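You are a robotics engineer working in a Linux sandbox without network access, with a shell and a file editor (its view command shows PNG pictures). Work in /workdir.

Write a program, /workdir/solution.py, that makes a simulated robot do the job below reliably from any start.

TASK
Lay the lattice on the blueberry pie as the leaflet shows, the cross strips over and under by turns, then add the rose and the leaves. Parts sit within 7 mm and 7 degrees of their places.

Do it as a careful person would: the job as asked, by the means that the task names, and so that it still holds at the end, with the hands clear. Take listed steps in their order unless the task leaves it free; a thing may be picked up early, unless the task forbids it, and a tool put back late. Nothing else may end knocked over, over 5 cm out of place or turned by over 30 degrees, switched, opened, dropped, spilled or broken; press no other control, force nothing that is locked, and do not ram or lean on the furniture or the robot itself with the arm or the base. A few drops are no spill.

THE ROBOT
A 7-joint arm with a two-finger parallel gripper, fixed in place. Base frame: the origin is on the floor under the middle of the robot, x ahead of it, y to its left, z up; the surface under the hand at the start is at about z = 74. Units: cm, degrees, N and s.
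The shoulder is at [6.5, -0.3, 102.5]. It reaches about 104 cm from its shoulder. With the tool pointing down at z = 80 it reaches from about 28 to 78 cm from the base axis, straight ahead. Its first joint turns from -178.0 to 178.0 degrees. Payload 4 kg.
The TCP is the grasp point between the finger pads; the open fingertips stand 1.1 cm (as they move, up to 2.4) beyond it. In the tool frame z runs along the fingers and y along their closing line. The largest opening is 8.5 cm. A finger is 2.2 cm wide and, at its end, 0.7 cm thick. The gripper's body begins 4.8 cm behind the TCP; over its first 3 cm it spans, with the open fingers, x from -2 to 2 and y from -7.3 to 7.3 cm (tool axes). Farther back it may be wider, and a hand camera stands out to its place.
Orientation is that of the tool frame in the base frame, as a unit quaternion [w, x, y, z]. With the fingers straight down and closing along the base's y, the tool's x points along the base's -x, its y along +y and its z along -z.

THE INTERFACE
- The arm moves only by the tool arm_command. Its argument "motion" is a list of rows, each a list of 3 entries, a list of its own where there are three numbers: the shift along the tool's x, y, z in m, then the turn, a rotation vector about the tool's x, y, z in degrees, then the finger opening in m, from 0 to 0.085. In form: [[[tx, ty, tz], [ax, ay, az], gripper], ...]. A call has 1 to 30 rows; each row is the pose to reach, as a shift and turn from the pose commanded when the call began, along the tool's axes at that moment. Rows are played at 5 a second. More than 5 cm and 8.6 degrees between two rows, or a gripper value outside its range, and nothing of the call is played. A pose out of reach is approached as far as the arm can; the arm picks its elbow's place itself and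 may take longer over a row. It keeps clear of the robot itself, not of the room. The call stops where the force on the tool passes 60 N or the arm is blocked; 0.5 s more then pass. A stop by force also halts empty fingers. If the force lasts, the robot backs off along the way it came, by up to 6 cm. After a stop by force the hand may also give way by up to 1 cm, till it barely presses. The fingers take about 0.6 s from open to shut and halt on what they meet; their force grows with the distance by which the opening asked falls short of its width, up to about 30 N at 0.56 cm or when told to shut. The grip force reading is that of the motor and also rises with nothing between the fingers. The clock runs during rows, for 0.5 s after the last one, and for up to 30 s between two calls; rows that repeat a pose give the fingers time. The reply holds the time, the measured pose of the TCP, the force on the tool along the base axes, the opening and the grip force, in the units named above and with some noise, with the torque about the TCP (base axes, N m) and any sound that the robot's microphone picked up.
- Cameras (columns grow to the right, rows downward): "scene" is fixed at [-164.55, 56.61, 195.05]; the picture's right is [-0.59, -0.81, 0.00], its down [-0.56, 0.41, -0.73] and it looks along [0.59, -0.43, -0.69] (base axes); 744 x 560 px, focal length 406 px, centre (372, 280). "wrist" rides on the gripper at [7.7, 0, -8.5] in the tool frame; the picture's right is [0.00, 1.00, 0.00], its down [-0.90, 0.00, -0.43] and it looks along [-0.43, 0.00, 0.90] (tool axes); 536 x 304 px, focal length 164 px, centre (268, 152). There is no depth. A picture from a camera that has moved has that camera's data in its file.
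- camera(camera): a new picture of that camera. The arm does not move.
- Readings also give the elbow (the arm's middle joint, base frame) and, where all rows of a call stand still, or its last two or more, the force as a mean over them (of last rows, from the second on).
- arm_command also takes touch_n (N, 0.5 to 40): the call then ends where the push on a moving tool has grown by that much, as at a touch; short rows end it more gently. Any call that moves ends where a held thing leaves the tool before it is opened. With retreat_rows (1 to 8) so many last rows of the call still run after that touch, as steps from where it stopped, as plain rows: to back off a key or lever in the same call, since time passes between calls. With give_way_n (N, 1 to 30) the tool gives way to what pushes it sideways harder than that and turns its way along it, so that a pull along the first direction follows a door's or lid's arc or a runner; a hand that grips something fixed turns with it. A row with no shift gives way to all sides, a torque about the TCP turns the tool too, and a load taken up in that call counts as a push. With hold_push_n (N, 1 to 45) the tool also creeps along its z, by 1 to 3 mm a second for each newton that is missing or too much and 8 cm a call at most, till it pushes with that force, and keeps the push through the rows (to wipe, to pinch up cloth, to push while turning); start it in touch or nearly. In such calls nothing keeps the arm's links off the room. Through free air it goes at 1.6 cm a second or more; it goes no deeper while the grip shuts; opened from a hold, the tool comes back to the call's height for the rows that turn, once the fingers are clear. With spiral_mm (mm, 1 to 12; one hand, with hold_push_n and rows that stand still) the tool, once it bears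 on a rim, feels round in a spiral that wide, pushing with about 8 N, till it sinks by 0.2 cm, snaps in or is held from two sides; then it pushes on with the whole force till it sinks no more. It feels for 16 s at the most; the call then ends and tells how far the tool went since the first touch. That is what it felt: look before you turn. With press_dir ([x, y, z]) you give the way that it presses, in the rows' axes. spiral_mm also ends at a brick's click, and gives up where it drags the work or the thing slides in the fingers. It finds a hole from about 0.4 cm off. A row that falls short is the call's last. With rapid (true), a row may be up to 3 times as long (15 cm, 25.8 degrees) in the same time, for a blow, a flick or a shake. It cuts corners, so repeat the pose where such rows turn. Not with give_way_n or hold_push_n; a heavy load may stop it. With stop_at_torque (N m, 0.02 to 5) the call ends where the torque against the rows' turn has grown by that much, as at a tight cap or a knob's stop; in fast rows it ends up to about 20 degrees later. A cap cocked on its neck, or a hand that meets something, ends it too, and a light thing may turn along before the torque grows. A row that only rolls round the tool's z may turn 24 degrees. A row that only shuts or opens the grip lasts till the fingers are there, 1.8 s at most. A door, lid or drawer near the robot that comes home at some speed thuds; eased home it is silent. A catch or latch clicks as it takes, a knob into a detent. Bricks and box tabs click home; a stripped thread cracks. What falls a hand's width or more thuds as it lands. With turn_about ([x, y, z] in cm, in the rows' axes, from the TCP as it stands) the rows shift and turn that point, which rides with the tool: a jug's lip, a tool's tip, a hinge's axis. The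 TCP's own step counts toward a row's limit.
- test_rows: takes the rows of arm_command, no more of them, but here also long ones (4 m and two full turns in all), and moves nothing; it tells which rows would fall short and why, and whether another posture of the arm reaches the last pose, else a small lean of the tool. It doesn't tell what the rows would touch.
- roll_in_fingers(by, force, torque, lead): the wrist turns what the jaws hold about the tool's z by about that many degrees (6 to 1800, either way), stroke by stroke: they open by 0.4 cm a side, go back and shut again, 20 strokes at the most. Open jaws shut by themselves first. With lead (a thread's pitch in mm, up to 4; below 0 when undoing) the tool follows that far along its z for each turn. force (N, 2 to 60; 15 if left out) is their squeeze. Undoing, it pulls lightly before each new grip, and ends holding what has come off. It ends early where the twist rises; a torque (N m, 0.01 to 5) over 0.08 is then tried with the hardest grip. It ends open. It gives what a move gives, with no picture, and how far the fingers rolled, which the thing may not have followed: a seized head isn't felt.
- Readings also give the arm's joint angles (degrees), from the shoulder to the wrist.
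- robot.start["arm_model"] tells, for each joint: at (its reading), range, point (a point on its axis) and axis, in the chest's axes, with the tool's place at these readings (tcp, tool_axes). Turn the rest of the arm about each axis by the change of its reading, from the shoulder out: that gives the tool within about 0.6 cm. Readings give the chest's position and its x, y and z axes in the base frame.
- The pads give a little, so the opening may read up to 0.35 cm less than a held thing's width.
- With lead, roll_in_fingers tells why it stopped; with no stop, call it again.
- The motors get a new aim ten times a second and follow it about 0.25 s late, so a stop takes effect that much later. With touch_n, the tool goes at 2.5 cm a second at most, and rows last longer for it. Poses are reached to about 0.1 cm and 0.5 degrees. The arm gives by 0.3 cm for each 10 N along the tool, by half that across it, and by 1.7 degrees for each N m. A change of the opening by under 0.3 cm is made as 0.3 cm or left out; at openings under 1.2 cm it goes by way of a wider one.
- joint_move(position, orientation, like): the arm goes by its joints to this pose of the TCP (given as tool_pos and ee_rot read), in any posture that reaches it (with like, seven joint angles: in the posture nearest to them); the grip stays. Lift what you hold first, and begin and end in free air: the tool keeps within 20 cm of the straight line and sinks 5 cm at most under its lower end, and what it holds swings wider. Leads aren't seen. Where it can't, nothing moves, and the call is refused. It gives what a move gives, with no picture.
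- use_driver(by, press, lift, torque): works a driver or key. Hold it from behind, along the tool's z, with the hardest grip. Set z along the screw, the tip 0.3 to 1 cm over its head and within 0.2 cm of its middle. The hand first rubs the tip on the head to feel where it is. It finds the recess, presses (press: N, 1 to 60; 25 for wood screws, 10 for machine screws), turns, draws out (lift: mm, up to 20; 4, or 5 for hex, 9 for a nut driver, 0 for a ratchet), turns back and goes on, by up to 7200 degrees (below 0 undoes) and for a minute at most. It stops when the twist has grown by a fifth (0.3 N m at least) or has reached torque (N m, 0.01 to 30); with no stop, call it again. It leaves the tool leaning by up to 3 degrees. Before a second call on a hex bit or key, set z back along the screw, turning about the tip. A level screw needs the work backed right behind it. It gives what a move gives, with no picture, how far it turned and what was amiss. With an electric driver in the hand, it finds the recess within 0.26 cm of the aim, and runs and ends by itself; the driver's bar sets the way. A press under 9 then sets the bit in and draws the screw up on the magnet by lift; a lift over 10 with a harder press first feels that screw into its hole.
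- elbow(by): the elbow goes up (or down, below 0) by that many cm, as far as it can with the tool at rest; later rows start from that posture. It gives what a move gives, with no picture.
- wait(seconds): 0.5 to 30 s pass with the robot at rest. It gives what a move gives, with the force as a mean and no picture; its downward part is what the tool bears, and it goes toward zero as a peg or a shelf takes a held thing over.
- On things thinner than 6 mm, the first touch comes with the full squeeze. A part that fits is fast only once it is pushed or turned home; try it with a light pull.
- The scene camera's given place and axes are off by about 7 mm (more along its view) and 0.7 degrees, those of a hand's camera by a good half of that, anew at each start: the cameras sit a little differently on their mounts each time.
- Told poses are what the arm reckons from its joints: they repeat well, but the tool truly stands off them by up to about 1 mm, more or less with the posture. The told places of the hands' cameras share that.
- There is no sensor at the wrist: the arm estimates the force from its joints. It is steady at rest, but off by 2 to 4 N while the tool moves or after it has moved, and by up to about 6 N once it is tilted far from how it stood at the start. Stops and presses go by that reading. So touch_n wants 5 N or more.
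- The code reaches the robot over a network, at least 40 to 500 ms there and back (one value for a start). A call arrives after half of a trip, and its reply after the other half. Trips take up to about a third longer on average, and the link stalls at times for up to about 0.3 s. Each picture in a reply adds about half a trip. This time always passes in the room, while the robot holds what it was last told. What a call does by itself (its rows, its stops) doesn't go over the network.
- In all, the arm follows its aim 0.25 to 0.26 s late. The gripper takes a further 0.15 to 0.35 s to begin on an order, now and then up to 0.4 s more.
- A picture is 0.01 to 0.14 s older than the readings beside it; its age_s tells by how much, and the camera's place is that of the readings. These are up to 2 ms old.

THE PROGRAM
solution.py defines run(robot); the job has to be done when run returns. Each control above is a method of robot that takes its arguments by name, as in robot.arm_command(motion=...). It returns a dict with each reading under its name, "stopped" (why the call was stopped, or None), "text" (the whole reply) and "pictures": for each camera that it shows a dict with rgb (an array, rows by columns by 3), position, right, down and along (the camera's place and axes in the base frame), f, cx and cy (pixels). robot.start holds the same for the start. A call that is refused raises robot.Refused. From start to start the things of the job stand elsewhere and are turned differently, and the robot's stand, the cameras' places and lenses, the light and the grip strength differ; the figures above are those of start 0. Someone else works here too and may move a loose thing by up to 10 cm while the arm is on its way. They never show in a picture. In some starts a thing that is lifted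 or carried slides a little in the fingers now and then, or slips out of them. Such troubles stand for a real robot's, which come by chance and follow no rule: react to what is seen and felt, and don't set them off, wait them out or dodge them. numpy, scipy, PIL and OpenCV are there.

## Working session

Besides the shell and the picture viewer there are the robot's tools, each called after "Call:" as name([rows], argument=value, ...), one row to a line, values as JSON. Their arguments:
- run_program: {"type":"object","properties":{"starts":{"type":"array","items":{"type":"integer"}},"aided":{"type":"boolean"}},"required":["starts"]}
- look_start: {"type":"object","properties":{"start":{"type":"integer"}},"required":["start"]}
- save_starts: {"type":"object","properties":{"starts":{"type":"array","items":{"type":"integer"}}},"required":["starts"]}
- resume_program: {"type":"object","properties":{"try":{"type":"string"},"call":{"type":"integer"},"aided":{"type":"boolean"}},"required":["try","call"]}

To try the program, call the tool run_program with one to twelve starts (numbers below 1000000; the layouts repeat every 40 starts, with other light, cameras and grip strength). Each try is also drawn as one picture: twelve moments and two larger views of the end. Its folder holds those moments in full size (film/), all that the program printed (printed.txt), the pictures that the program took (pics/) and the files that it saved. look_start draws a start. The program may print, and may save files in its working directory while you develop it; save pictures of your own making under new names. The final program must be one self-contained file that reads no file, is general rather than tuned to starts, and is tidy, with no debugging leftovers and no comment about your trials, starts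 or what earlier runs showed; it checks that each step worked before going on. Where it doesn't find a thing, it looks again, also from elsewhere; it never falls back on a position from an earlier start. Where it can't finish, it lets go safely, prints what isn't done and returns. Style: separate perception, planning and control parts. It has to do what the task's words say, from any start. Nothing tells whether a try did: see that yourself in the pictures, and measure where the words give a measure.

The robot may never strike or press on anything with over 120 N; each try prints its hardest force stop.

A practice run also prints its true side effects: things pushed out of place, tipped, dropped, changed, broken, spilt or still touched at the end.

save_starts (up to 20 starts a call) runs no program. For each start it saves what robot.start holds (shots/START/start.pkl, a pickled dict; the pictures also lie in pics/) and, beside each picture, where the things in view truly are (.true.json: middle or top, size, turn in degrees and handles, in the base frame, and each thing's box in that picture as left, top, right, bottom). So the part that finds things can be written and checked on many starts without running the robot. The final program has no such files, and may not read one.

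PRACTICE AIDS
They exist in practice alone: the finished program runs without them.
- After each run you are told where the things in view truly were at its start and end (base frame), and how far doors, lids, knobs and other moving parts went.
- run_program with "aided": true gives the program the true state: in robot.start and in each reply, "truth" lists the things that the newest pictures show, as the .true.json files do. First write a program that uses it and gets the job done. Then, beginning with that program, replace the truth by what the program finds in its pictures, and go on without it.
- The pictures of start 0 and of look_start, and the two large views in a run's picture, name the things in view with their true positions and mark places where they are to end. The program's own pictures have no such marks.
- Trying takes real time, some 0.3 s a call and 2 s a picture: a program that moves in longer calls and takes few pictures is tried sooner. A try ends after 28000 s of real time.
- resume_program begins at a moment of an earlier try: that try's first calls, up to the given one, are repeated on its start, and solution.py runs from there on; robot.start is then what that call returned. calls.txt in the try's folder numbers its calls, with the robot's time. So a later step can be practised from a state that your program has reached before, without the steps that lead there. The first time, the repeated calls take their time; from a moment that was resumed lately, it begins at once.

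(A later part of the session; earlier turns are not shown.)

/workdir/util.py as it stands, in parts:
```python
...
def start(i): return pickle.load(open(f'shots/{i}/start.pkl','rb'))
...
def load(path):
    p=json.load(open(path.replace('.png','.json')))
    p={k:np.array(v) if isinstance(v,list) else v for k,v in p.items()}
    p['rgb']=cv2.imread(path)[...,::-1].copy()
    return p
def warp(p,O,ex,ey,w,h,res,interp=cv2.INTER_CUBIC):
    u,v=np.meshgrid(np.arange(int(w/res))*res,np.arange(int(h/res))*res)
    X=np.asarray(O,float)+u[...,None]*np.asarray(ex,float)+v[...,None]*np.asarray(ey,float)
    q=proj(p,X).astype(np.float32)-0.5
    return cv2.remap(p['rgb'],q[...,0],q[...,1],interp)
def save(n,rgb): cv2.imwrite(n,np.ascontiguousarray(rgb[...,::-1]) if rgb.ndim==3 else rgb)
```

```bash
cd /workdir; grep -v -E "^(chest|elbow|wrist_t|joints allow|ee_rot|grasp_f)" runs/005_start5/printed.txt | head -48 | cut -c1-190; cat > t1.py <<'E'
from util import *
P=pickle.load(open('runs/005_start5/pics.pkl','rb'))
print(P[0]['keys'])
save('v/c.png',cv2.resize(np.vstack([np.hstack([P[k]['rgb'] for k in r]) for r in ((0,1),(3,4),(5,6))]),None,fx=1.4,fy=1.4,interpolation=cv2.INTER_CUBIC))
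for p in P: print(p['tag'],p['R'].T@(p['position']-p['tool_pos']),p['R'].T@p['along'],p['R'].T@p['right'])
E
python3 t1.py
```

```text
time_s: 9.3
tool_pos: [49.97, 11.0, 100.02]
ft_force: [-0.9, 1.2, 1.0]
gripper_width: 8.52
joint angles: [4.8, 22.5, -13.2, 87.6, 5.4, 70.2, -18.6]
taken
go [35. 20. 90.] 180.0 0 err [-0.02  0.04  0.09] [-0.    0.11 -0.23] F [-0.1, -1.0, 1.5] w 2.2 0.1 [21.4, 18.3, -16.5, 115.7, 6.9, 47.0, -42.0] None 11.6
go [35. 20. 77.] 180.0 0 err [-0.04  0.02 -0.04] [-0.    0.23 -0.23] F [0.0, 1.0, 2.2] w 2.2 0.1 [26.5, 35.2, -10.7, 123.8, 16.0, 22.4, -50.4] None 13.3
go [35.  20.  75.5] 180.0 0 err [-0.02  0.07  0.89] [0.   0.11 0.23] F [0.0, 1.0, 2.5] w 2.2 0.0 [26.9, 36.1, -10.2, 123.9, 16.4, 21.3, -50.3] stopped in row 11: the force on the tool change
time_s: 16.2
tool_pos: [34.98, 20.07, 76.39]
ft_force: [0.0, 1.0, 2.5]
gripper_width: 2.2
joint angles: [26.9, 36.1, -10.2, 123.9, 16.4, 21.3, -50.3]
stopped in row 11: the force on the tool changed by as much as was asked; the commanded pose now lies on the row's line, as far along as the tool got
[34.97, 20.06, 76.39] [-0.2, 0.9, 2.3]
go [35. 20. 78.] 180.0 0 err [ 0.08 -0.07 -0.03] [-0.   -0.   -0.11] F [-1.2, -0.3, 1.3] w 2.2 0.1 [25.9, 33.7, -11.3, 123.6, 15.5, 24.1, -49.6] None 18.9
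go [35. 20. 90.] 180.0 0 err [-0.06  0.    0.02] [-0.   -0.   -0.11] F [-1.4, 2.0, 0.3] w 3.6 0.2 [20.3, 18.3, -17.8, 116.0, 7.6, 46.6, -42.6] None 20.6
go [35. 20. 77.] 180.0 0 err [ 0.01  0.01 -0.01] [0.   0.11 0.  ] F [0.1, 0.5, 0.1] w 3.6 0.1 [27.0, 35.1, -10.1, 123.9, 15.3, 22.3, -49.5] None 22.3
go [35.  20.  75.5] 180.0 0 err [0.05 0.04 0.79] [-0.   -0.   -0.11] F [-0.2, -0.1, 1.1] w 3.6 0.0 [27.5, 36.1, -9.4, 124.0, 15.6, 21.0, -49.7] stopped in row 12: the force on the tool chang
time_s: 25.4
tool_pos: [35.05, 20.04, 76.29]
ft_force: [-0.2, -0.1, 1.1]
gripper_width: 3.6
joint angles: [27.5, 36.1, -9.4, 124.0, 15.6, 21.0, -49.7]
stopped in row 12: the force on the tool changed by as much as was asked; the commanded pose now lies on the row's line, as far along as the tool got
[35.05, 20.03, 76.29] [-0.2, -0.1, 0.9]
go [35. 20. 78.] 180.0 0 err [-0.02 -0.08 -0.02] [ 0.11 -0.11  0.46] F [-1.2, 0.1, 0.1] w 3.6 0.0 [26.3, 33.5, -10.8, 123.8, 14.9, 23.7, -48.6] None 28.1
go [35. 20. 90.] 180.0 0 err [-0.02  0.1  -0.01] [ 0.11 -0.23 -0.11] F [-0.4, 0.2, 0.6] w 3.6 0.0 [21.2, 18.3, -16.8, 116.1, 7.2, 46.4, -42.3] None 29.8
go [ 46.2 -10.9  90. ] 178.0 0 err [-0.05 -0.15  0.06] [-0.34  0.46 -0.18] F [0.1, 1.0, 2.0] w 3.6 0.1 [-20.1, 24.7, -6.8, 104.5, 4.2, 51.4, 9.1] None 32.7
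go [ 46.2 -10.9  83. ] 178.0 0 err [-0.01  0.17  0.08] [-0.   -0.11  0.05] F [-0.4, 0.4, 1.6] w 3.6 0.1 [-19.4, 31.5, -6.0, 109.7, 5.0, 39.0, 8.5] None 34.0
go [ 46.2 -10.9  77.5] 178.0 0 err [ 0.06 -0.02 -0.09] [-0.   -0.11  0.05] F [-0.6, 0.7, 1.3] w 3.6 0.0 [-18.7, 38.3, -4.8, 111.8, 5.9, 30.0, 7.9] None 35.8
grip 1.9 1.96 2.1 [46.26, -10.91, 77.44] [-0.5, 0.8, 1.8] 37.1
go [ 46.2 -10.9  84. ] 178.0 0 err [-0.09 -0.03  0.02] [-0.   -0.11  0.05] F [0.0, 0.1, 1.2] w 1.96 1.8 [-20.8, 30.5, -7.6, 109.1, 5.9, 40.6, 7.9] None 39.0
    long frozen strip [45.9, -20.9, 75.2] -2.0 0 [75.0, 75.5]
    long frozen strip [46.1, -15.9, 75.2] -2.0 0 [75.0, 75.5]
    long frozen strip [46.1, -11.0, 81.8] -2.0 0 [81.6, 82.1]
    long frozen strip [44.8, 42.7, 75.2] -1.0 0 [75.0, 75.5]
    long frozen strip [44.7, 37.7, 75.2] -1.0 0 [75.0, 75.5]
    long frozen strip [44.7, 32.7, 75.2] -1.0 0 [75.0, 75.5]
go [51.5 11.5 84. ] 180.0 0 err [ 0.05  0.08 -0.02] [ 0.34 -0.11  0.11] F [-0.1, -1.0, 1.1] w 1.96 2.3 [9.3, 35.7, -7.0, 98.6, 5.4, 45.9, -18.7] None 41.4
    long frozen strip [45.9, -20.9, 75.2] -2.0 0 [75.0, 75.5]
    long frozen strip [46.1, -15.9, 75.2] -2.0 0 [75.0, 75.5]
    long frozen strip [51.5, 11.5, 81.8] 0.0 0 [81.5, 82.0]
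    long frozen strip [44.8, 42.7, 75.2] -1.0 0 [75.0, 75.5]
    long frozen strip [44.7, 37.7, 75.2] -1.0 0 [75.0, 75.5]
    long frozen strip [44.7, 32.7, 75.2] -1.0 0 [75.0, 75.5]
go [51.5 11.5 81.4] 180.0 0 err [ 0.02 -0.09  0.04] [-0.11 -0.    0.11] F [-1.3, 0.3, 1.4] w 1.96 1.8 [9.8, 38.2, -6.3, 99.7, 6.0, 42.4, -19.2] None 43.2
['stopped', 'text', 'taken', 'truth', 'pictures']
top [ 7.76969863  0.0509794  -8.2835309 ] [-0.43181804 -0.00131644  0.90202535] [-8.06031122e-04  1.00000479e+00  1.00718191e-03]
hover [ 7.77227854  0.03612126 -8.27447772] [-4.30730165e-01  7.10312809e-04  9.02540570e-01] [ 9.92882064e-04  1.00004412e+00 -3.32007118e-04]
grip [ 7.76132462e+00  6.47748153e-03 -8.30449868e+00] [-4.30640420e-01  4.07087145e-04  9.02540760e-01] [1.09202431e-03 1.00004074e+00 6.81920243e-05]
lift [ 7.76198442  0.02646626 -8.29449802] [-4.31139531e-01  4.24072019e-04  9.02239760e-01] [ 7.92598147e-04  1.00005093e+00 -1.32407402e-04]
over [ 7.74643924  0.05572156 -8.28496073] [-4.30501115e-01 -2.40733352e-04  9.02655921e-01] [-1.60521314e-03  1.00001439e+00 -4.01248386e-04]
low [ 7.7599879   0.02209998 -8.2899879 ] [-4.30802333e-01 -1.66604667e-04  9.02502333e-01] [-1.4000022e-03  1.0000022e+00 -4.9999780e-04]
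after [ 7.75762268  0.04129825 -8.27125654] [-4.30410289e-01  4.61174315e-04  9.02633159e-01] [-8.99403213e-04  1.00003942e+00 -8.80440611e-04]
```

View /workdir/v/c.png

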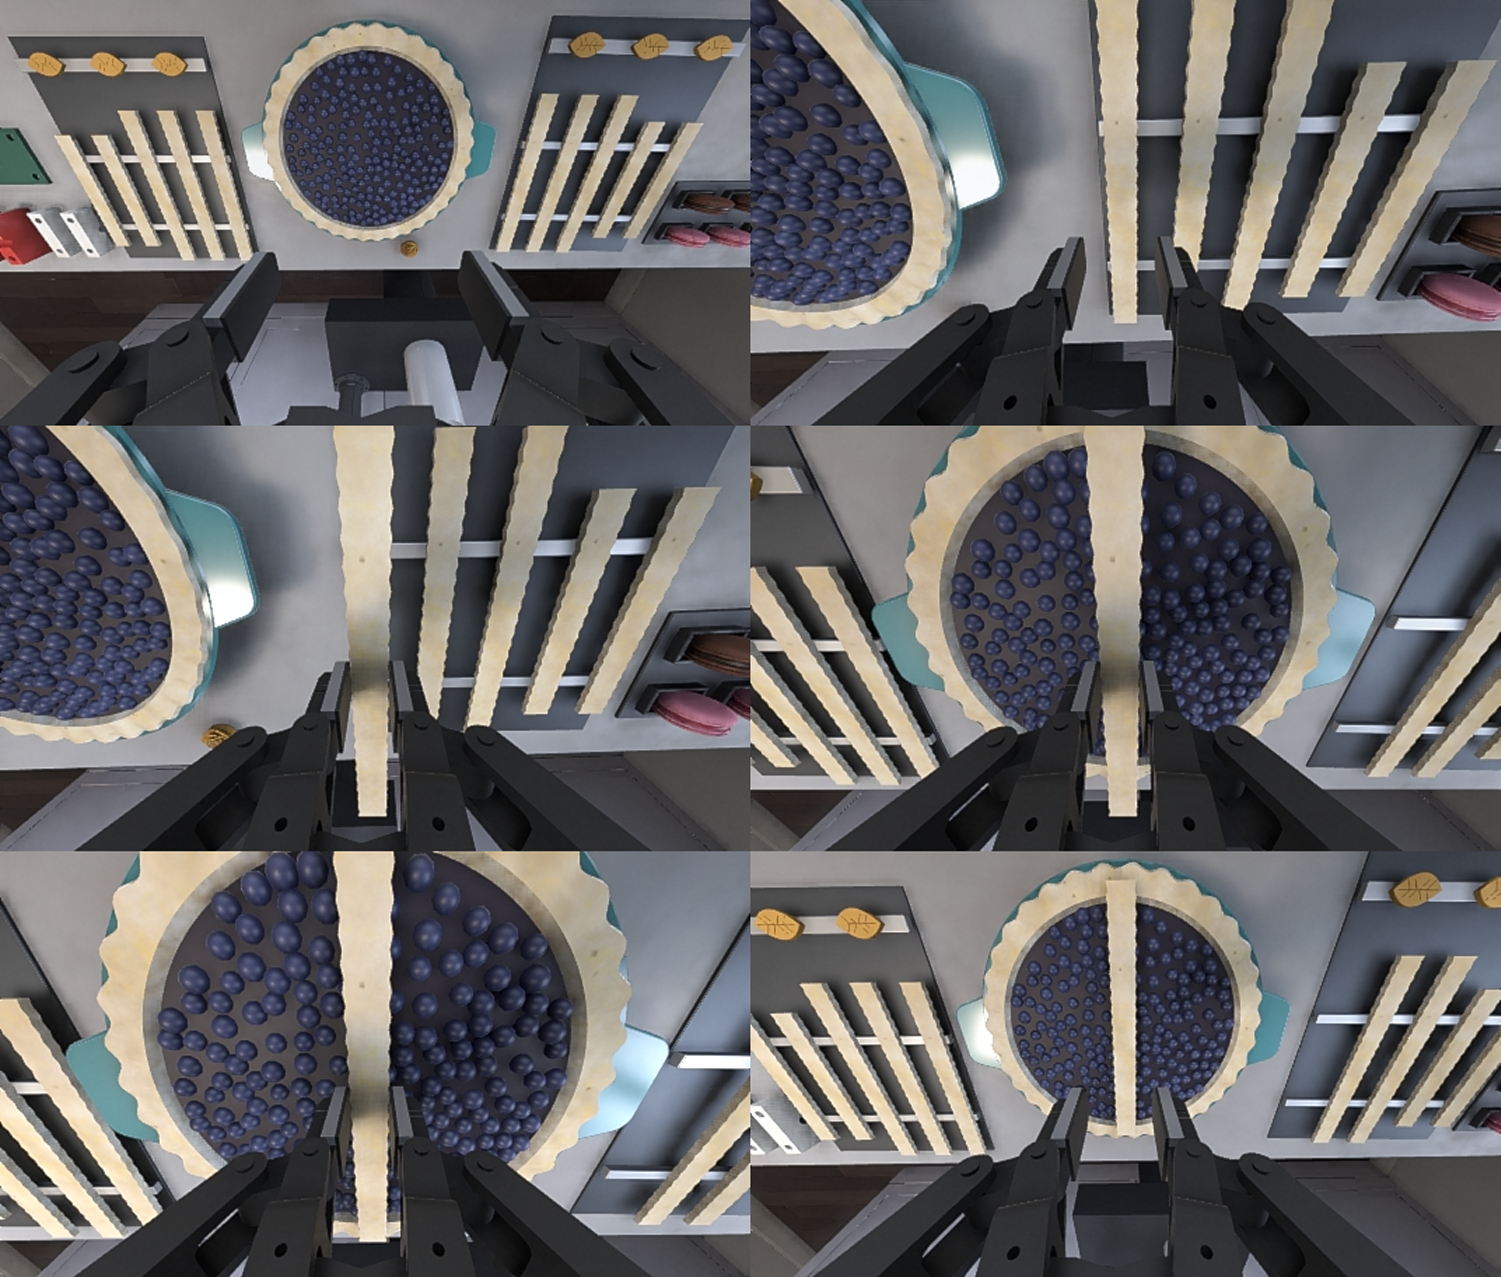

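```bash
cd /workdir; cat > t1.py <<'E'
from util import *
P=pickle.load(open('runs/005_start5/pics.pkl','rb'));Q=pickle.load(open('runs/004_start5/pics.pkl','rb'))
a=warp(Q[14],[51.5-15,11.5-18,78.8],[0,1,0],[1,0,0],36,30,0.04)
b=warp(P[6],[51.5-15,11.5-18,78.8],[0,1,0],[1,0,0],36,30,0.04)
c=warp(Q[19],[33,-18,75.5],[1,0,0],[0,1,0],27,10,0.015)
d=warp(Q[20],[33,-33,75.5],[1,0,0],[0,1,0],27,14,0.015)
save('v/a.png',np.vstack([np.hstack([a,b]),c,d[200:]]))
E
python3 t1.py
```

```text
(no output)
```

View /workdir/v/a.png

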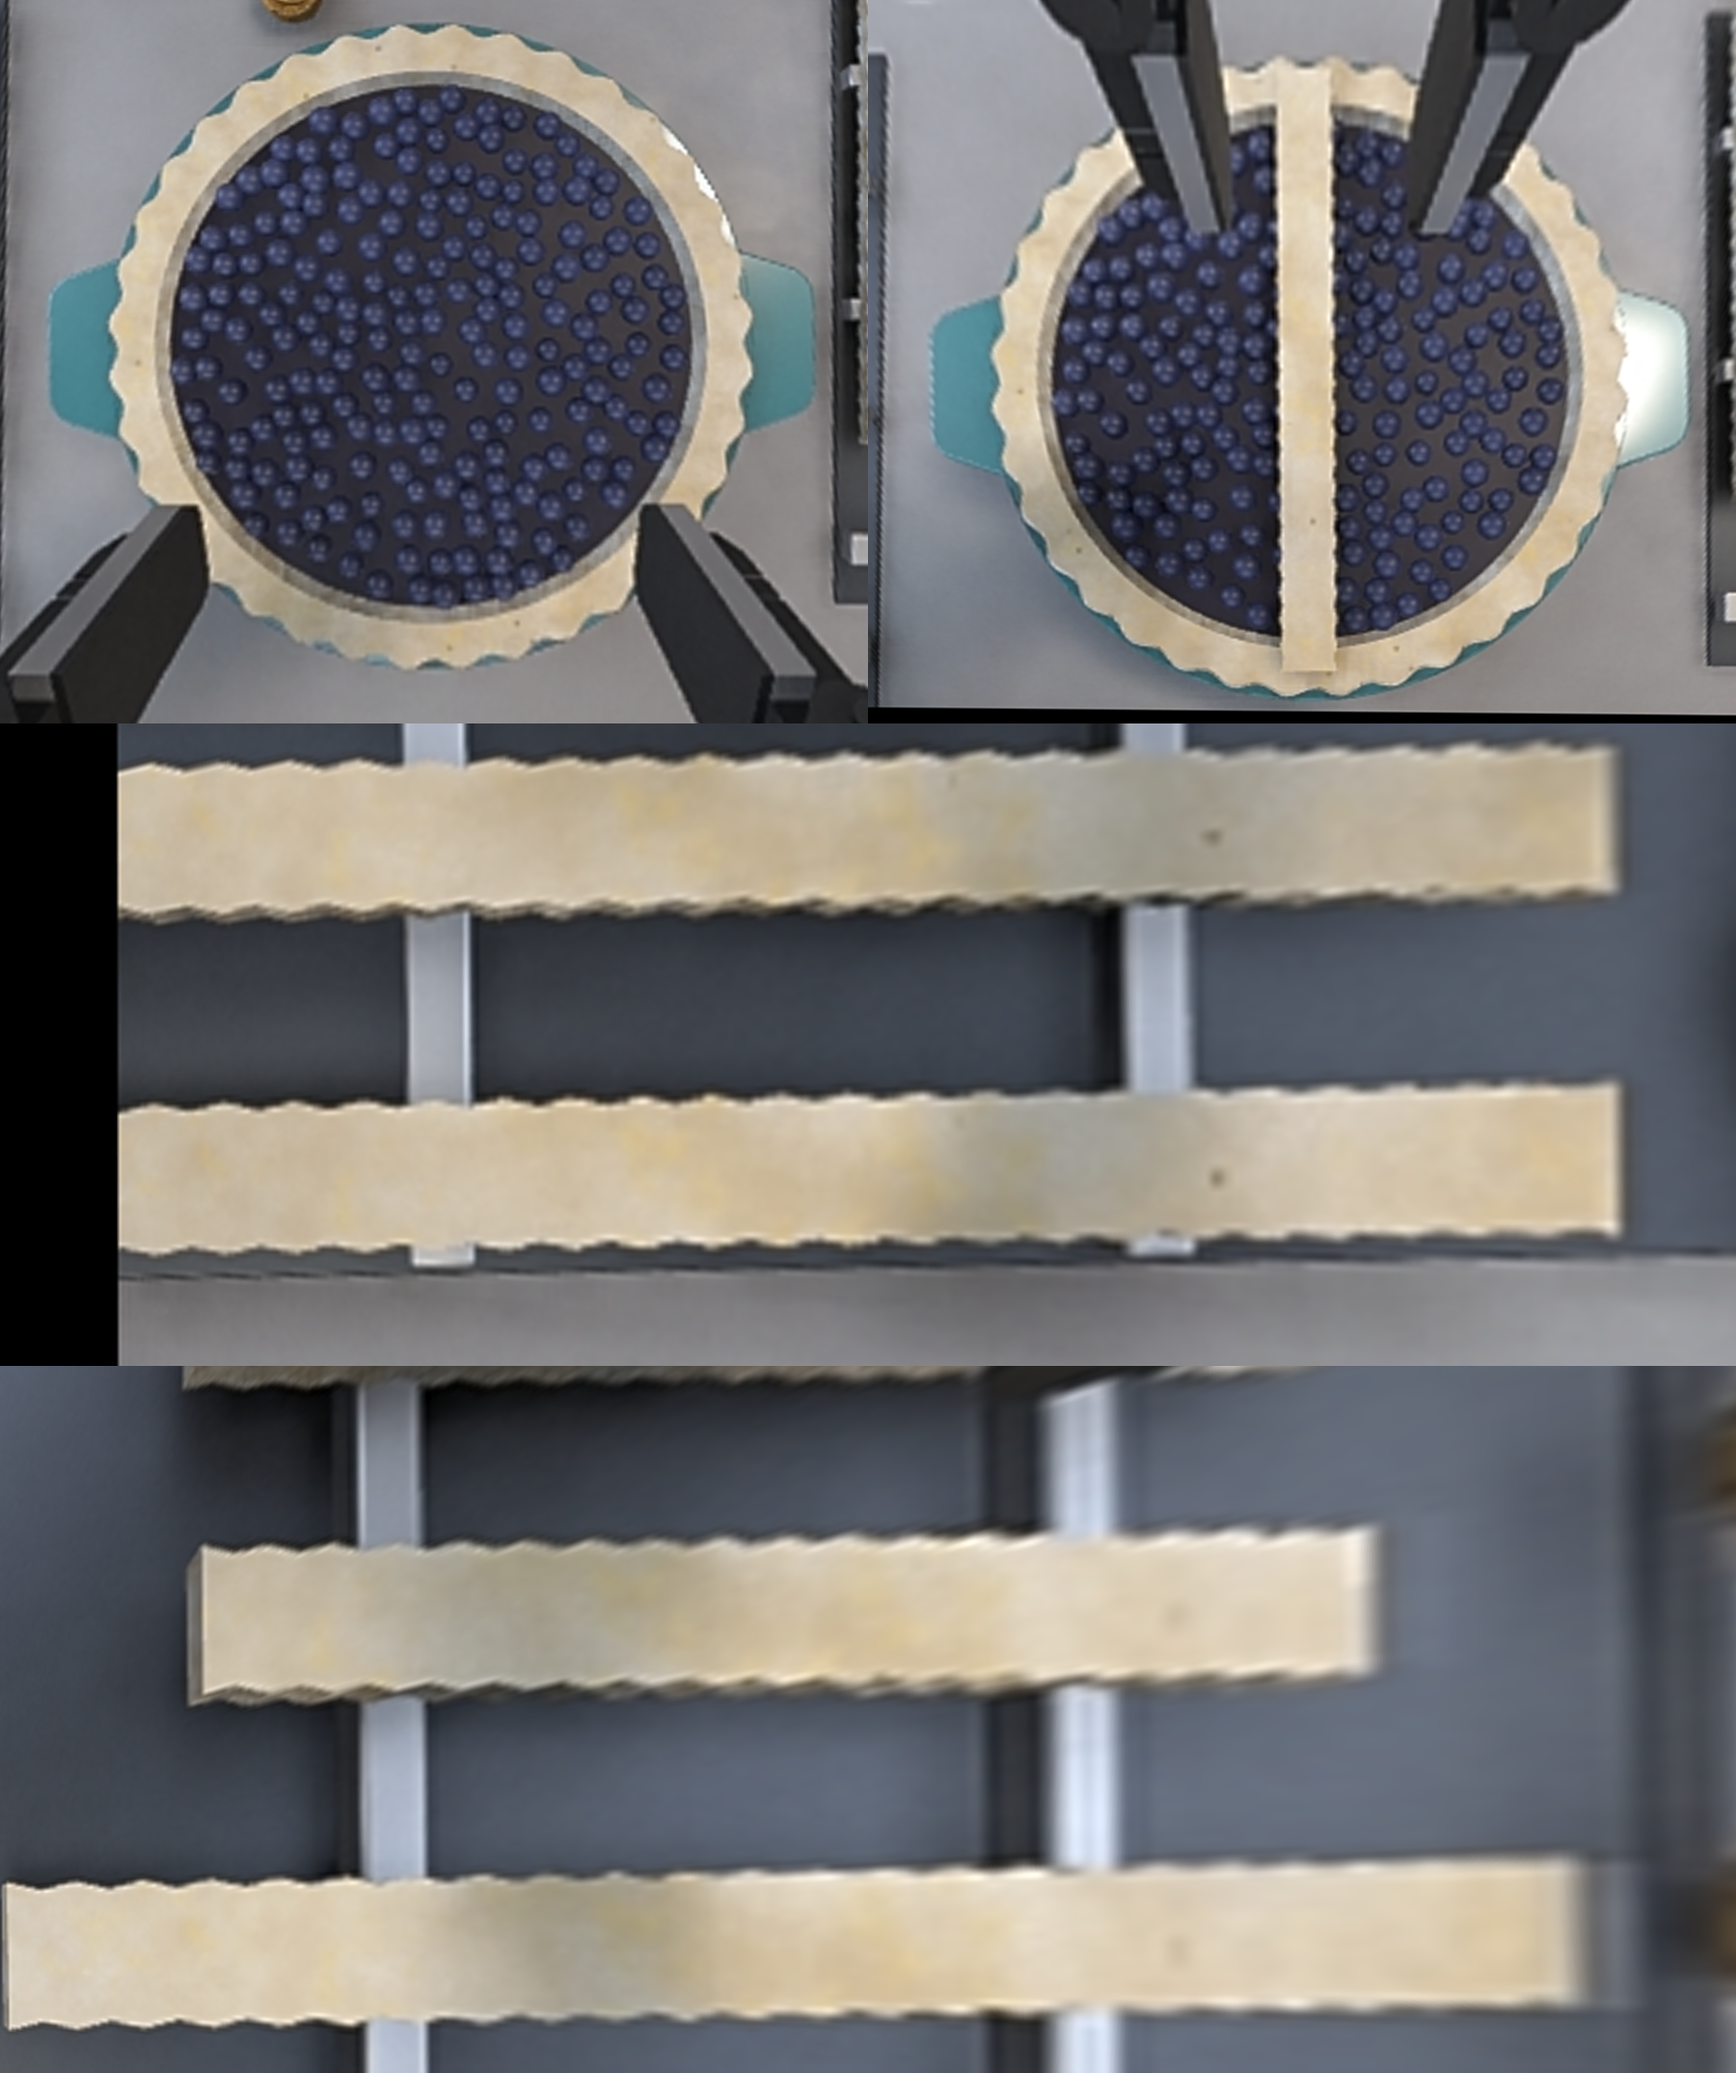

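```bash
cd /workdir; mkdir -p src; cat > src/a_head.py <<'E'
"""Lay a lattice, a rose and six leaves on the blueberry pie, as its leaflet shows.

Lengths are in cm and angles in degrees, in the robot's base frame unless noted. The pose of a
thing is [x, y, z, yaw, pitch, roll], taken at the middle of its top face, x along its length.
"""
from dataclasses import dataclass, field

import cv2
import numpy as np
from scipy.ndimage import gaussian_filter1d
from scipy.spatial.transform import Rotation

# ======================================================================================
# Geometry of the workplace, the things and the hand
# ======================================================================================

TABLE_Z = 74.0
RAIL_Z = TABLE_Z + 1.0        # the racks' rails, on which strips and leaves wait
CRUST_Z = TABLE_Z + 4.8
CRUST_RADIUS = 13.0
FILLING_RADIUS = 11.3
SHOULDER = np.array([6.0, 0.0, 102.5])
UP = np.array([0.0, 0.0, 1.0])


def wrap(angle, period=360.0):
    return (angle + period / 2) % period - period / 2


def direction(angle):
    return np.array([np.cos(np.radians(angle)), np.sin(np.radians(angle)), 0.0])


def azimuth(point):
    return np.degrees(np.arctan2(point[1] - SHOULDER[1], point[0] - SHOULDER[0]))


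def axes_of(pose):
    return Rotation.from_euler("ZYX", pose[3:], degrees=True).as_matrix()


def pose_of(position, axes):
    return np.r_[position, Rotation.from_matrix(axes).as_euler("ZYX", degrees=True)]


def flat_pose(x, y, z, yaw):
    return np.array([x, y, z, yaw, 0.0, 0.0])


def to_world(pose, points):
    return np.asarray(points) @ axes_of(pose).T + pose[:3]


def to_local(pose, points):
    return (np.asarray(points) - pose[:3]) @ axes_of(pose)


def fingertip_reach(opening):
    """How far the fingertips stand beyond the TCP; they swing on an arc as the jaws shut."""
    return np.interp(opening, [0.0, 1.0, 2.2, 3.6, 5.0, 6.5, 8.5], [2.4, 2.42, 2.39, 2.29, 2.09, 1.76, 1.1])


@dataclass(frozen=True, eq=False)
class Rim:
    """A run of edge points on a thing's top face, with their outward normals."""
    points: np.ndarray
    normals: np.ndarray
    colour: str               # the colour channel that falls across this edge
    wall: float               # height of the side face under it
    wall_shows: bool = False  # whether that face has the top's colour in this channel


def make_rim(xy, normals, colour, wall, z=0.0, wall_shows=False):
    xy, normals = np.asarray(xy, float), np.broadcast_to(np.asarray(normals, float), np.shape(xy))
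    return Rim(np.c_[xy, np.full(len(xy), z)], np.c_[normals, np.zeros(len(xy))], colour, wall, wall_shows)


def straight_rim(a, b, colour, wall, z=0.0, spacing=0.27):
    """Edge from a to b, going counter-clockwise round the thing."""
    a, b = np.array(a, float), np.array(b, float)
    length = np.linalg.norm(b - a)
    return make_rim(np.linspace(a, b, int(length / spacing) + 1), np.array([b[1] - a[1], a[0] - b[0]]) / length,
                    colour, wall, z)


def arc_rim(centre, radius, angles, colour, wall, z=0.0, wall_shows=False):
    normals = direction_grid(angles)
    return make_rim(np.array(centre) + radius * normals, normals, colour, wall, z, wall_shows)


def direction_grid(angles):
    return np.stack([np.cos(np.radians(angles)), np.sin(np.radians(angles))], axis=-1)


@dataclass(frozen=True, eq=False)
class Kind:
    name: str
    length: float
    width: float
    height: float
    colour: str
    rims: tuple
    contour: np.ndarray

    @property
    def is_strip(self):
        return self.length > 10

    @property
    def is_round(self):
        return self.length == self.width


def strip_kind(name, length):
    x, y = length / 2, 1.1
    rims = (straight_rim((0.3 - x, -y), (x - 0.3, -y), "dough", 0.5),
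            straight_rim((x - 0.3, y), (0.3 - x, y), "dough", 0.5),
            straight_rim((x, -0.75), (x, 0.75), "dough", 0.5, spacing=0.16),
            straight_rim((-x, 0.75), (-x, -0.75), "dough", 0.5, spacing=0.16))
    return Kind(name, length, 2.2, 0.5, "dough", rims, np.array([[x, y, 0], [-x, y, 0], [-x, -y, 0], [x, -y, 0]]))


def leaf_kind():
    radius = (2.1 ** 2 + 1.2 ** 2) / 2.4
    sweep = np.linspace(-55, 55, 28)
    rims = tuple(arc_rim((0, side * (1.2 - radius)), radius, side * 90 + sweep, "glaze", 0.5, wall_shows=True)
                 for side in (1, -1))
    return Kind("leaf", 4.2, 2.4, 0.5, "glaze", rims, np.vstack([rim.points for rim in rims]))


def rose_kind():
    rim = arc_rim((0, 0), 1.42, np.arange(0, 360, 8), "glaze", 1.1, z=-0.3, wall_shows=True)
    return Kind("rose", 2.9, 2.9, 1.4, "glaze", (rim,), rim.points)


def pie_kind():
    rims = [arc_rim((0, 0), CRUST_RADIUS, np.arange(0, 360, 1.4), "dough", 0.1)]
    for s in (1, -1):
        rims += [straight_rim((s * HANDLE[0], -s * HANDLE[1]), (s * HANDLE[2], -s * HANDLE[3]), "teal", 0.2, HANDLE[6], 0.1),
                 straight_rim((s * HANDLE[2], s * HANDLE[3]), (s * HANDLE[0], s * HANDLE[1]), "teal", 0.2, HANDLE[6], 0.1),
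                 straight_rim((s * HANDLE[4], -s * HANDLE[5]), (s * HANDLE[4], s * HANDLE[5]), "teal", 0.2, HANDLE[6])]
    return Kind("pie", 31.6, 26.2, 4.8, "dough", tuple(rims), rims[0].points[::8])


HANDLE = (13.4, 3.65, 15.0, 3.1, 15.8, 2.0, -0.7)
LONG, SHORT = strip_kind("long strip", 23.5), strip_kind("short strip", 17.5)
LEAF, ROSE, PIE = leaf_kind(), rose_kind(), pie_kind()


E
cat > src/b_perc.py <<'E'
# ======================================================================================
# Perception
# ======================================================================================

@dataclass
class Camera:
    """What is learnt about the wrist camera: the error of its mount and its colour cast."""
    mount: np.ndarray = field(default_factory=lambda: np.zeros(6))  # shift and turn, in its own axes
    gains: np.ndarray = field(default_factory=lambda: np.ones(3))


class View:
    """One wrist picture, with the pose of the hand that took it."""

    def __init__(self, picture, camera, tool_position, tool_axes, opening):
        self.camera, self.tool_position, self.tool_axes, self.opening = camera, tool_position, tool_axes, opening
        self.rgb = np.asarray(picture["rgb"], np.float32)
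        self.told_position = np.array(picture["position"], float)
        self.told_axes = np.array([picture["right"], picture["down"], picture["along"]], float).T
        self.focal, self.centre = picture["f"], np.array([picture["cx"], picture["cy"]]) - 0.5
        self.refresh()

    def refresh(self):
        """Work out the colour channels and the hand's mask with what is now known of the camera."""
        r, g, b = np.moveaxis(self.rgb * self.camera.gains.astype(np.float32), -1, 0)
        self.channels = {"dough": r - 0.8 * b, "glaze": 200 * (r - b) / (r + b + 30),
                         "teal": (g + b) / 2 - r, "light": (r + g + b) / 3}
        self.clear = self._clear_of_hand()

    def frame(self, mount=None):
        mount = self.camera.mount if mount is None else mount
        return (self.told_position + self.told_axes @ mount[:3],
                self.told_axes @ Rotation.from_rotvec(mount[3:], degrees=True).as_matrix())

    def project(self, points, mount=None):
        position, axes = self.frame(mount)
        local = (points - position) @ axes
        return self.centre + self.focal * local[..., :2] / np.maximum(local[..., 2:], 0.5)

    def sample(self, image, pixels):
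        flat = np.clip(pixels, -9, 9999).astype(np.float32).reshape(len(pixels), -1, 2)
        return cv2.remap(image, flat, None, cv2.INTER_LINEAR).reshape(pixels.shape[:-1])

    def _clear_of_hand(self):
        tip, half = fingertip_reach(self.opening), self.opening / 2
        clear = np.zeros(self.rgb.shape[:2], np.uint8)
        clear[2:-2, 2:-2] = 1
        boxes = [(1.15, half + 0.05, half + 1.05, tip - 1.5, tip + 0.1),
                 (1.3, half + 0.05, half + 1.6, tip - 4.6, tip - 1.2),
                 (1.7, half + 0.05, half + 2.4, tip - 6.0, tip - 3.7),
                 (1.2, half + 0.05, half + 3.9, tip - 6.5, tip - 3.9),
                 (2.0, max(half - 0.5, 0.9), 7.5, -6.5, tip - 5.7),
                 (2.0, 0.0, 3.0, -7.0, -5.0)]
        for x, y0, y1, z0, z1 in boxes:
            for side in (1, -1):
                corners = np.array([[a, side * b, c] for a in (-x, x) for b in (y0, y1) for c in (z0, z1)])
                pixels = self.project(corners @ self.tool_axes.T + self.tool_position)
                cv2.fillConvexPoly(clear, cv2.convexHull(np.round(pixels).astype(np.int32)), 0)
        return clear.astype(np.float32)


class Plan:
    """A square patch of a level plane, onto which pictures are laid flat."""

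    def __init__(self, centre, z, half_size, cell):
        self.cell = cell
        steps = np.arange(-int(half_size / cell), int(half_size / cell) + 1) * cell
        x, y = np.meshgrid(centre[0] + steps, centre[1] + steps)
        self.points = np.stack([x, y, np.full_like(x, z)], axis=-1)

    def lay(self, view, image):
        """The image on this plane, and where it is seen."""
        pixels = view.project(self.points)
        return view.sample(image, pixels), view.sample(view.clear, pixels) > 0.99


@dataclass
class Edges:
    """Where a view shows the edge points of a thing."""
    view: View
    points: np.ndarray   # in the thing's axes
    pixels: np.ndarray
    normals: np.ndarray  # in the picture
    scale: np.ndarray    # pixels per cm across the edge
    rim: np.ndarray
    in_sight: np.ndarray  # per rim, how many points could be looked for

    def misfit(self, pose, mount=None):
        """Distance in cm of each edge from where that pose would put it."""
        offsets = self.view.project(to_world(pose, self.points), mount) - self.pixels
        return np.sum(offsets * self.normals, axis=1) / self.scale

    @property
    def noise(self):
        return np.hypot(0.06, 0.4 / self.scale)


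LEAST_STEP = {"dough": 14.0, "glaze": 20.0, "teal": 14.0}


def trace_edges(view, kind, pose, reach):
    """Search across each rim, up to reach either way, for the fall of its colour."""
    eye, axes = to_local(pose, view.frame()[0]), axes_of(pose)
    steps = np.arange(-int(reach * 32) - 8, int(reach * 32) + 9) * 0.5
    found, in_sight = [], []
    for index, rim in enumerate(kind.rims):
        points, sight = rim.points.copy(), eye - rim.points
        wall = np.sum(sight * rim.normals, axis=1) / np.abs(sight[:, 2]) * rim.wall
        if rim.wall_shows:
            points[wall > 0, 2] -= rim.wall
        world, outward = to_world(pose, points), rim.normals @ axes.T
        pixels = view.project(world)
        tangents = view.project(world + 0.05 * np.cross(axes[:, 2], outward)) - pixels
        tangents /= np.linalg.norm(tangents, axis=1, keepdims=True) + 1e-9
        normals = tangents[:, ::-1] * [1, -1]
        scale = np.sum((view.project(world + 0.05 * outward) - pixels) * normals, axis=1) / 0.05
        normals, scale = normals * np.sign(scale)[:, None], np.maximum(np.abs(scale), 1e-3)
        line = pixels[:, None] + steps[:, None] * normals[:, None]
        profile = sum(view.sample(view.channels[rim.colour], line + k * tangents[:, None]) for k in (-1, 0, 1)) / 3
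        fall = -gaussian_filter1d(profile, 2.0, axis=1, order=1, mode="nearest") * 6
        clear = gaussian_filter1d(view.sample(view.clear, line), 1.2, axis=1, mode="nearest") > 0.98
        usable = clear[:, len(steps) // 2] & (scale > 1.5) & (rim.wall_shows | (wall * scale < 1.0))
        span = np.maximum(reach * scale, 1.5)[:, None]
        peak = (fall > np.roll(fall, 1, axis=1)) & (fall >= np.roll(fall, -1, axis=1))
        merit = fall * (peak & clear & (np.abs(steps) <= span)) * (1 - 0.4 * (steps / span) ** 2)
        best, rows = np.clip(np.argmax(merit, axis=1), 1, len(steps) - 2), np.arange(len(points))
        before, top, after = (fall[rows, best + k] for k in (-1, 0, 1))
        offset = steps[best] + 0.25 * (before - after) / np.minimum(before - 2 * top + after, -1e-6)
        keep = usable & (merit[rows, best] > 0) & (top > LEAST_STEP[rim.colour])
        found.append([column[keep] for column in
                      (points, pixels + offset[:, None] * normals, normals, scale, np.full(len(points), index))])
        in_sight.append(usable.sum())
    return Edges(view, *(np.concatenate(column) for column in zip(*found)), np.array(in_sight))


def solve(residuals, start, spread, prior=None, softness=2.0, rounds=6):
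    """Robust least squares; each unknown is held to its prior within its spread (0: fixed)."""
    values, prior = np.array(start, float), np.array(start if prior is None else prior, float)
    free = np.flatnonzero(spread)
    stiffness = 1 / np.asarray(spread, float)[free] ** 2
    for _ in range(rounds):
        now = residuals(values)
        slopes = np.stack([(residuals(values + 1e-3 * np.eye(len(values))[i]) - now) / 1e-3 for i in free], axis=1)
        weighted = slopes.T / (1 + (now / softness) ** 2) ** 2
        normal = weighted @ slopes + np.diag(stiffness)
        values[free] -= np.linalg.solve(normal, weighted @ now + stiffness * (values - prior)[free])
    doubt = np.zeros(len(values))
    doubt[free] = np.sqrt(np.diag(np.linalg.inv(normal)))
    return values, doubt


@dataclass
class Fit:
    kind: Kind
    pose: np.ndarray
    doubt: np.ndarray     # standard deviation of each entry of the pose
    agreeing: np.ndarray  # per rim, the edge points that bear the pose out
    in_sight: np.ndarray

    def support(self, rims=slice(None)):
        return self.agreeing[rims].sum() / max(self.in_sight[rims].sum(), 5)


def level_spread(kind, shift=3.0, turn=15.0):
    return np.array([shift, shift, 0, 0 if kind.is_round else turn, 0, 0])


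def fit_pose(views, kind, guess, spread, reaches=(0.9, 0.5, 0.3)):
    """Bring the outline of a thing onto its edges in the views, beginning at a guess."""
    pose = guess
    for reach in reaches:
        edges = [trace_edges(view, kind, pose, reach) for view in views]
        pose, doubt = solve(lambda p: np.concatenate([e.misfit(p) / e.noise for e in edges]),
                            pose, spread, guess, softness=1.5 + 7 * reach)
    agreeing = sum(np.bincount(e.rim[np.abs(e.misfit(pose)) < 2.2 * e.noise], minlength=len(kind.rims))
                   for e in edges)
    return Fit(kind, pose, doubt, agreeing, sum(e.in_sight for e in edges))


def calibrate(camera, views, things):
    """Find the error of the camera's mount that makes the views of the (kind, pose) things agree."""
    values = np.concatenate([camera.mount] + [pose for _, pose in things])
    spread = np.concatenate([np.full(6, 0.4)] + [level_spread(kind) for kind, _ in things])
    prior = np.r_[np.zeros(6), values[6:]]
    for reach in (1.0, 0.7, 0.45, 0.3):
        edges = [(6 + 6 * i, trace_edges(view, kind, values[6 + 6 * i:12 + 6 * i], reach))
                 for i, (kind, _) in enumerate(things) for view in views]
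        edges = [(i, e) for i, e in edges if len(e.rim)]
        values, _ = solve(lambda v: np.concatenate([e.misfit(v[i:i + 6], v[:6]) / e.noise for i, e in edges]),
                          values, spread, prior, softness=1.5 + 7 * reach, rounds=3)
        camera.mount = values[:6]
        for view in views:
            view.refresh()
    return list(values[6:].reshape(-1, 6))


def balance_colours(camera, view):
    """Set the gains so that the grey counter, most of the picture's mid tones, comes out neutral."""
    pixels = view.rgb[view.clear > 0]
    light = pixels.mean(axis=1)
    grey = pixels[(np.ptp(pixels, axis=1) < 0.2 * light) & (light > np.percentile(light, 45)) & (light < 235)]
    if len(grey) > 500:
        tint = np.median(grey / grey.mean(axis=1, keepdims=True), axis=0)
        camera.gains = np.clip(135 / np.median(grey), 0.75, 1.5) / tint
    view.refresh()


def masked_mean(image, seen, kernel):
    """Mean of the seen cells under the kernel at each place, and the share of it that is seen."""
    kernel = kernel.astype(np.float32) / kernel.sum()
    share = cv2.filter2D(seen.astype(np.float32), -1, kernel, borderType=cv2.BORDER_CONSTANT)
    total = cv2.filter2D(np.float32(image * seen), -1, kernel, borderType=cv2.BORDER_CONSTANT)
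    return total / np.maximum(share, 1e-3), share


def spot_pie(view):
    """Rough pose of the pie: a ring of dough round a dark filling, its yaw from the teal handles."""
    plan = Plan(view.tool_position, CRUST_Z, 60, 0.4)
    dough, seen = plan.lay(view, np.clip(view.channels["dough"], 0, 70))
    radius = np.hypot(*np.mgrid[-40:41, -40:41]) * plan.cell
    crust, crust_seen = masked_mean(dough, seen, (radius > FILLING_RADIUS) & (radius < CRUST_RADIUS))
    around, _ = masked_mean(dough, seen, (radius > CRUST_RADIUS + 0.3) & (radius < CRUST_RADIUS + 2))
    filling, _ = masked_mean(dough, seen, radius < FILLING_RADIUS - 0.5)
    score = (crust - 0.65 * around - 0.35 * filling) * np.minimum(crust_seen / 0.5, 1)
    best = np.unravel_index(np.argmax(score), score.shape)
    if score[best] < 20:
        return None
    centre = plan.points[best]
    angles = np.arange(360)
    ring = np.linspace(13.7, 15.2, 6)[:, None, None] * direction_grid(angles) + centre[:2]
    pixels = view.project(np.dstack([ring, np.full(ring.shape[:2], CRUST_Z + HANDLE[6])]))
    teal = np.clip(view.sample(view.channels["teal"], pixels) - 8, 0, 25) * view.sample(view.clear, pixels)
    teal = gaussian_filter1d(teal.mean(axis=0).reshape(2, 180).sum(axis=0), 8, mode="wrap")
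    return flat_pose(*centre, float(np.argmax(teal)))


def likeness(view, colour):
    """For each pixel, from 0 to 1, how much it looks like pale dough or like glazed pastry."""
    warmth = cv2.GaussianBlur(view.channels["glaze"], (0, 0), 0.7)
    glazed = np.clip((warmth - 45) / 20, 0, 1)
    if colour == "glaze":
        return glazed
    return np.clip((view.channels["dough"] - 32) / 20, 0, 1) * np.clip((warmth - 4) / 8, 0, 1) * (1 - glazed)


def stencils(kind, yaw, cell):
    """Masks of a thing's face and of the margins beside it and beyond its ends."""
    size = int((kind.length / 2 + 2.0) / cell)
    grid = np.stack(np.mgrid[-size:size + 1, -size:size + 1][::-1], axis=-1) * cell
    along, across = grid @ direction_grid(yaw), grid @ direction_grid(yaw + 90)
    if kind.is_strip:
        beyond, beside = np.abs(along) - kind.length / 2, np.abs(across) - kind.width / 2
        end = (beyond > 0.3) & (beyond < 1.8) & (beside < -0.3)
        return ((beyond < 0) & (beside < -0.1),
                [(beyond < 0) & (beside > 0.4) & (beside < 1.2), end & (along > 0), end & (along < 0)], [0.5, 0.25, 0.25])
    radius = np.hypot(along / kind.length, across / kind.width) * 2
    return radius < 0.92, [(radius > 1.05) & (radius < 1.6)], [1.2]


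def spot_parts(view, kind, z, centre, radius, least=0.55, hidden=None):
    """Rough poses of things of this kind whose tops lie near height z, the likeliest first."""
    plan = Plan(centre, z, radius + kind.length / 2 + 2, 0.3 if kind.is_strip else 0.2)
    image, seen = plan.lay(view, likeness(view, kind.colour))
    if hidden is not None:
        seen &= plan.lay(view, hidden)[0] < 0.1
    best, yaws = np.zeros(image.shape, np.float32), np.zeros(image.shape)
    for yaw in np.arange(0, 180, 3 if kind.is_strip else 180 if kind.is_round else 15):
        face, margins, weights = stencils(kind, yaw, plan.cell)
        score, share = masked_mean(image, seen, face)
        score = score - sum(w * masked_mean(image, seen, m)[0] for m, w in zip(margins, weights))
        score *= np.minimum(share / (0.75 if hidden is None else 0.25), 1) * (0.9 + 0.1 * share)
        yaws[score > best] = yaw
        best = np.maximum(best, score)
    best[np.linalg.norm(plan.points[..., :2] - centre[:2], axis=-1) > radius] = 0
    poses = []
    while best.max() > least and len(poses) < 12:
        index = np.unravel_index(np.argmax(best), best.shape)
        poses.append(flat_pose(*plan.points[index], yaws[index]))
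        local = np.abs(to_local(poses[-1], plan.points))
        best[(local[..., 0] < kind.length * 0.7) & (local[..., 1] < kind.width)] = 0
    return poses


E
cat src/a_head.py src/b_perc.py > perc.py
cat > t2.py <<'E'
import time,sys
from util import *
from perc import *
def sview(i,cam):
    s=start(i);q=s['ee_rot']
    return View(s['pictures']['wrist'],cam,np.array(s['tool_pos']),Rotation.from_quat([*q[1:],q[0]]).as_matrix(),s['gripper_width'])
def draw(v,items,k=1):
    im=np.clip(v.rgb*v.camera.gains,0,255); im[v.clear==0]=im[v.clear==0]*0.6+[60,0,0]
    im=cv2.resize(im.astype(np.uint8),None,fx=k,fy=k,interpolation=cv2.INTER_CUBIC)
    for kind,pose in items:
        col={'pie':(0,255,0),'long strip':(255,0,0),'short strip':(0,0,255),'leaf':(255,0,255),'rose':(0,255,255)}[kind.name]
        for r in kind.rims:
            cv2.polylines(im,[np.int32(np.clip((v.project(to_world(pose,r.points))+.5)*k-.5,-2000,4000)*16)],False,col,1,cv2.LINE_AA,4)
    return im
if __name__=='__main__':
  T=[]
  for i in range(20):
    cam=Camera(); v=sview(i,cam); balance_colours(cam,v); t=time.time()
    p=spot_pie(v); items=[]
    if p is not None:
        f=fit_pose([v],PIE,p,level_spread(PIE)); items.append((PIE,f.pose))
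        for k in (LONG,SHORT,LEAF,ROSE):
            items+=[(k,q) for q in spot_parts(v,k,75.4,p,50)]
        print(i,cam.gains.round(2),p[:4].round(1),f.pose[:4].round(1),round(f.support([0]),2),round(f.support(slice(1,7)),2),[sum(k is K for k,_ in items) for K in (LONG,SHORT,LEAF,ROSE)],round(time.time()-t,1))
    else: print(i,'none')
    T.append(draw(v,items))
  save('v/a.png',np.vstack([np.hstack([T[k] for k in r]) for r in ((0,3,8),(10,15,17))]))
E
python3 t2.py
```

```text
0 [1.2  1.31 1.36] [ 31.8  48.1  78.8 135. ] [ 31.8  48.   78.8 135.3] 0.71 1.0 [6, 12, 8, 8] 9.7
1 [0.96 0.92 0.87] [ 32.2  48.8  78.8 135. ] [ 32.   48.8  78.8 135.4] 0.67 0.99 [10, 12, 4, 4] 9.8
2 [1.11 1.15 1.14] [46.4  6.3 78.8 90. ] [46.4  6.2 78.8 90.3] 0.57 0.99 [10, 12, 9, 9] 9.8
3 [0.73 0.76 0.76] [46.8 11.4 78.8 90. ] [46.7 11.5 78.8 89.8] 0.32 0.85 [5, 11, 5, 6] 9.7
4 [0.86 0.87 0.82] [ 38.5  42.2  78.8 133. ] [ 38.4  42.   78.8 134.2] 0.67 0.84 [6, 12, 4, 4] 9.9
5 [0.81 0.83 0.83] [50.7 11.4 78.8 91. ] [50.7 11.4 78.8 90.6] 0.96 0.87 [10, 12, 6, 7] 10.0
6 [0.84 0.83 0.81] [46.4  1.1 78.8 90. ] [46.4  1.2 78.8 89.6] 0.42 0.92 [10, 12, 7, 7] 9.7
7 [0.97 1.   1.02] [ 30.7  41.   78.8 137. ] [ 31.1  41.   78.8 135.5] 0.85 1.0 [7, 9, 4, 5] 9.4
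8 [0.81 0.82 0.78] [45.9 16.7 78.8 90. ] [45.8 16.4 78.8 89.3] 0.4 0.44 [10, 12, 6, 6] 9.7
9 [1.   0.99 0.96] [51.7 15.7 78.8 90. ] [51.8 15.9 78.8 90.1] 0.38 0.84 [10, 12, 5, 5] 9.8
10 [0.78 0.75 0.72] [56.8  5.5 78.8 90. ] [56.7  5.2 78.8 90.9] 0.37 0.56 [9, 12, 4, 5] 9.8
11 [0.83 0.85 0.83] [46.6 11.5 78.8 90. ] [46.6 11.4 78.8 91.5] 0.29 0.68 [9, 12, 7, 7] 9.8
12 [0.83 0.84 0.8 ] [ 35.   37.2  78.8 135. ] [ 34.9  37.5  78.8 133.6] 0.32 0.65 [5, 8, 4, 4] 9.9
13 [0.88 0.92 0.94] [51.5 11.4 78.8 90. ] [51.5 11.3 78.8 90. ] 0.37 0.82 [11, 12, 5, 5] 9.9
14 [0.93 0.93 0.9 ] [ 36.2  44.7  78.8 136. ] [ 36.   44.3  78.8 136. ] 0.34 0.95 [10, 12, 3, 3] 9.8
15 [0.89 0.93 0.93] [ 31.7  48.4  78.8 135. ] [ 31.9  48.3  78.8 135.5] 0.92 1.0 [6, 10, 0, 0] 9.9
16 [0.86 0.89 0.92] [ 35.7  37.7  78.8 135. ] [ 35.6  37.6  78.8 135.5] 0.41 0.81 [5, 8, 5, 6] 10.0
17 [1.14 1.16 1.17] [ 35.1  44.3  78.8 136. ] [ 34.5  44.   78.8 136.6] 0.37 0.96 [7, 11, 0, 0] 9.8
18 [0.96 0.96 0.93] [ 35.   37.4  78.8 135. ] [ 35.   37.6  78.8 134.3] 0.38 0.71 [5, 8, 4, 5] 9.9
19 [0.79 0.8  0.79] [41.4  6.8 78.8 91. ] [41.1  6.8 78.8 90.4] 0.69 0.8 [8, 12, 2, 5] 9.8
```

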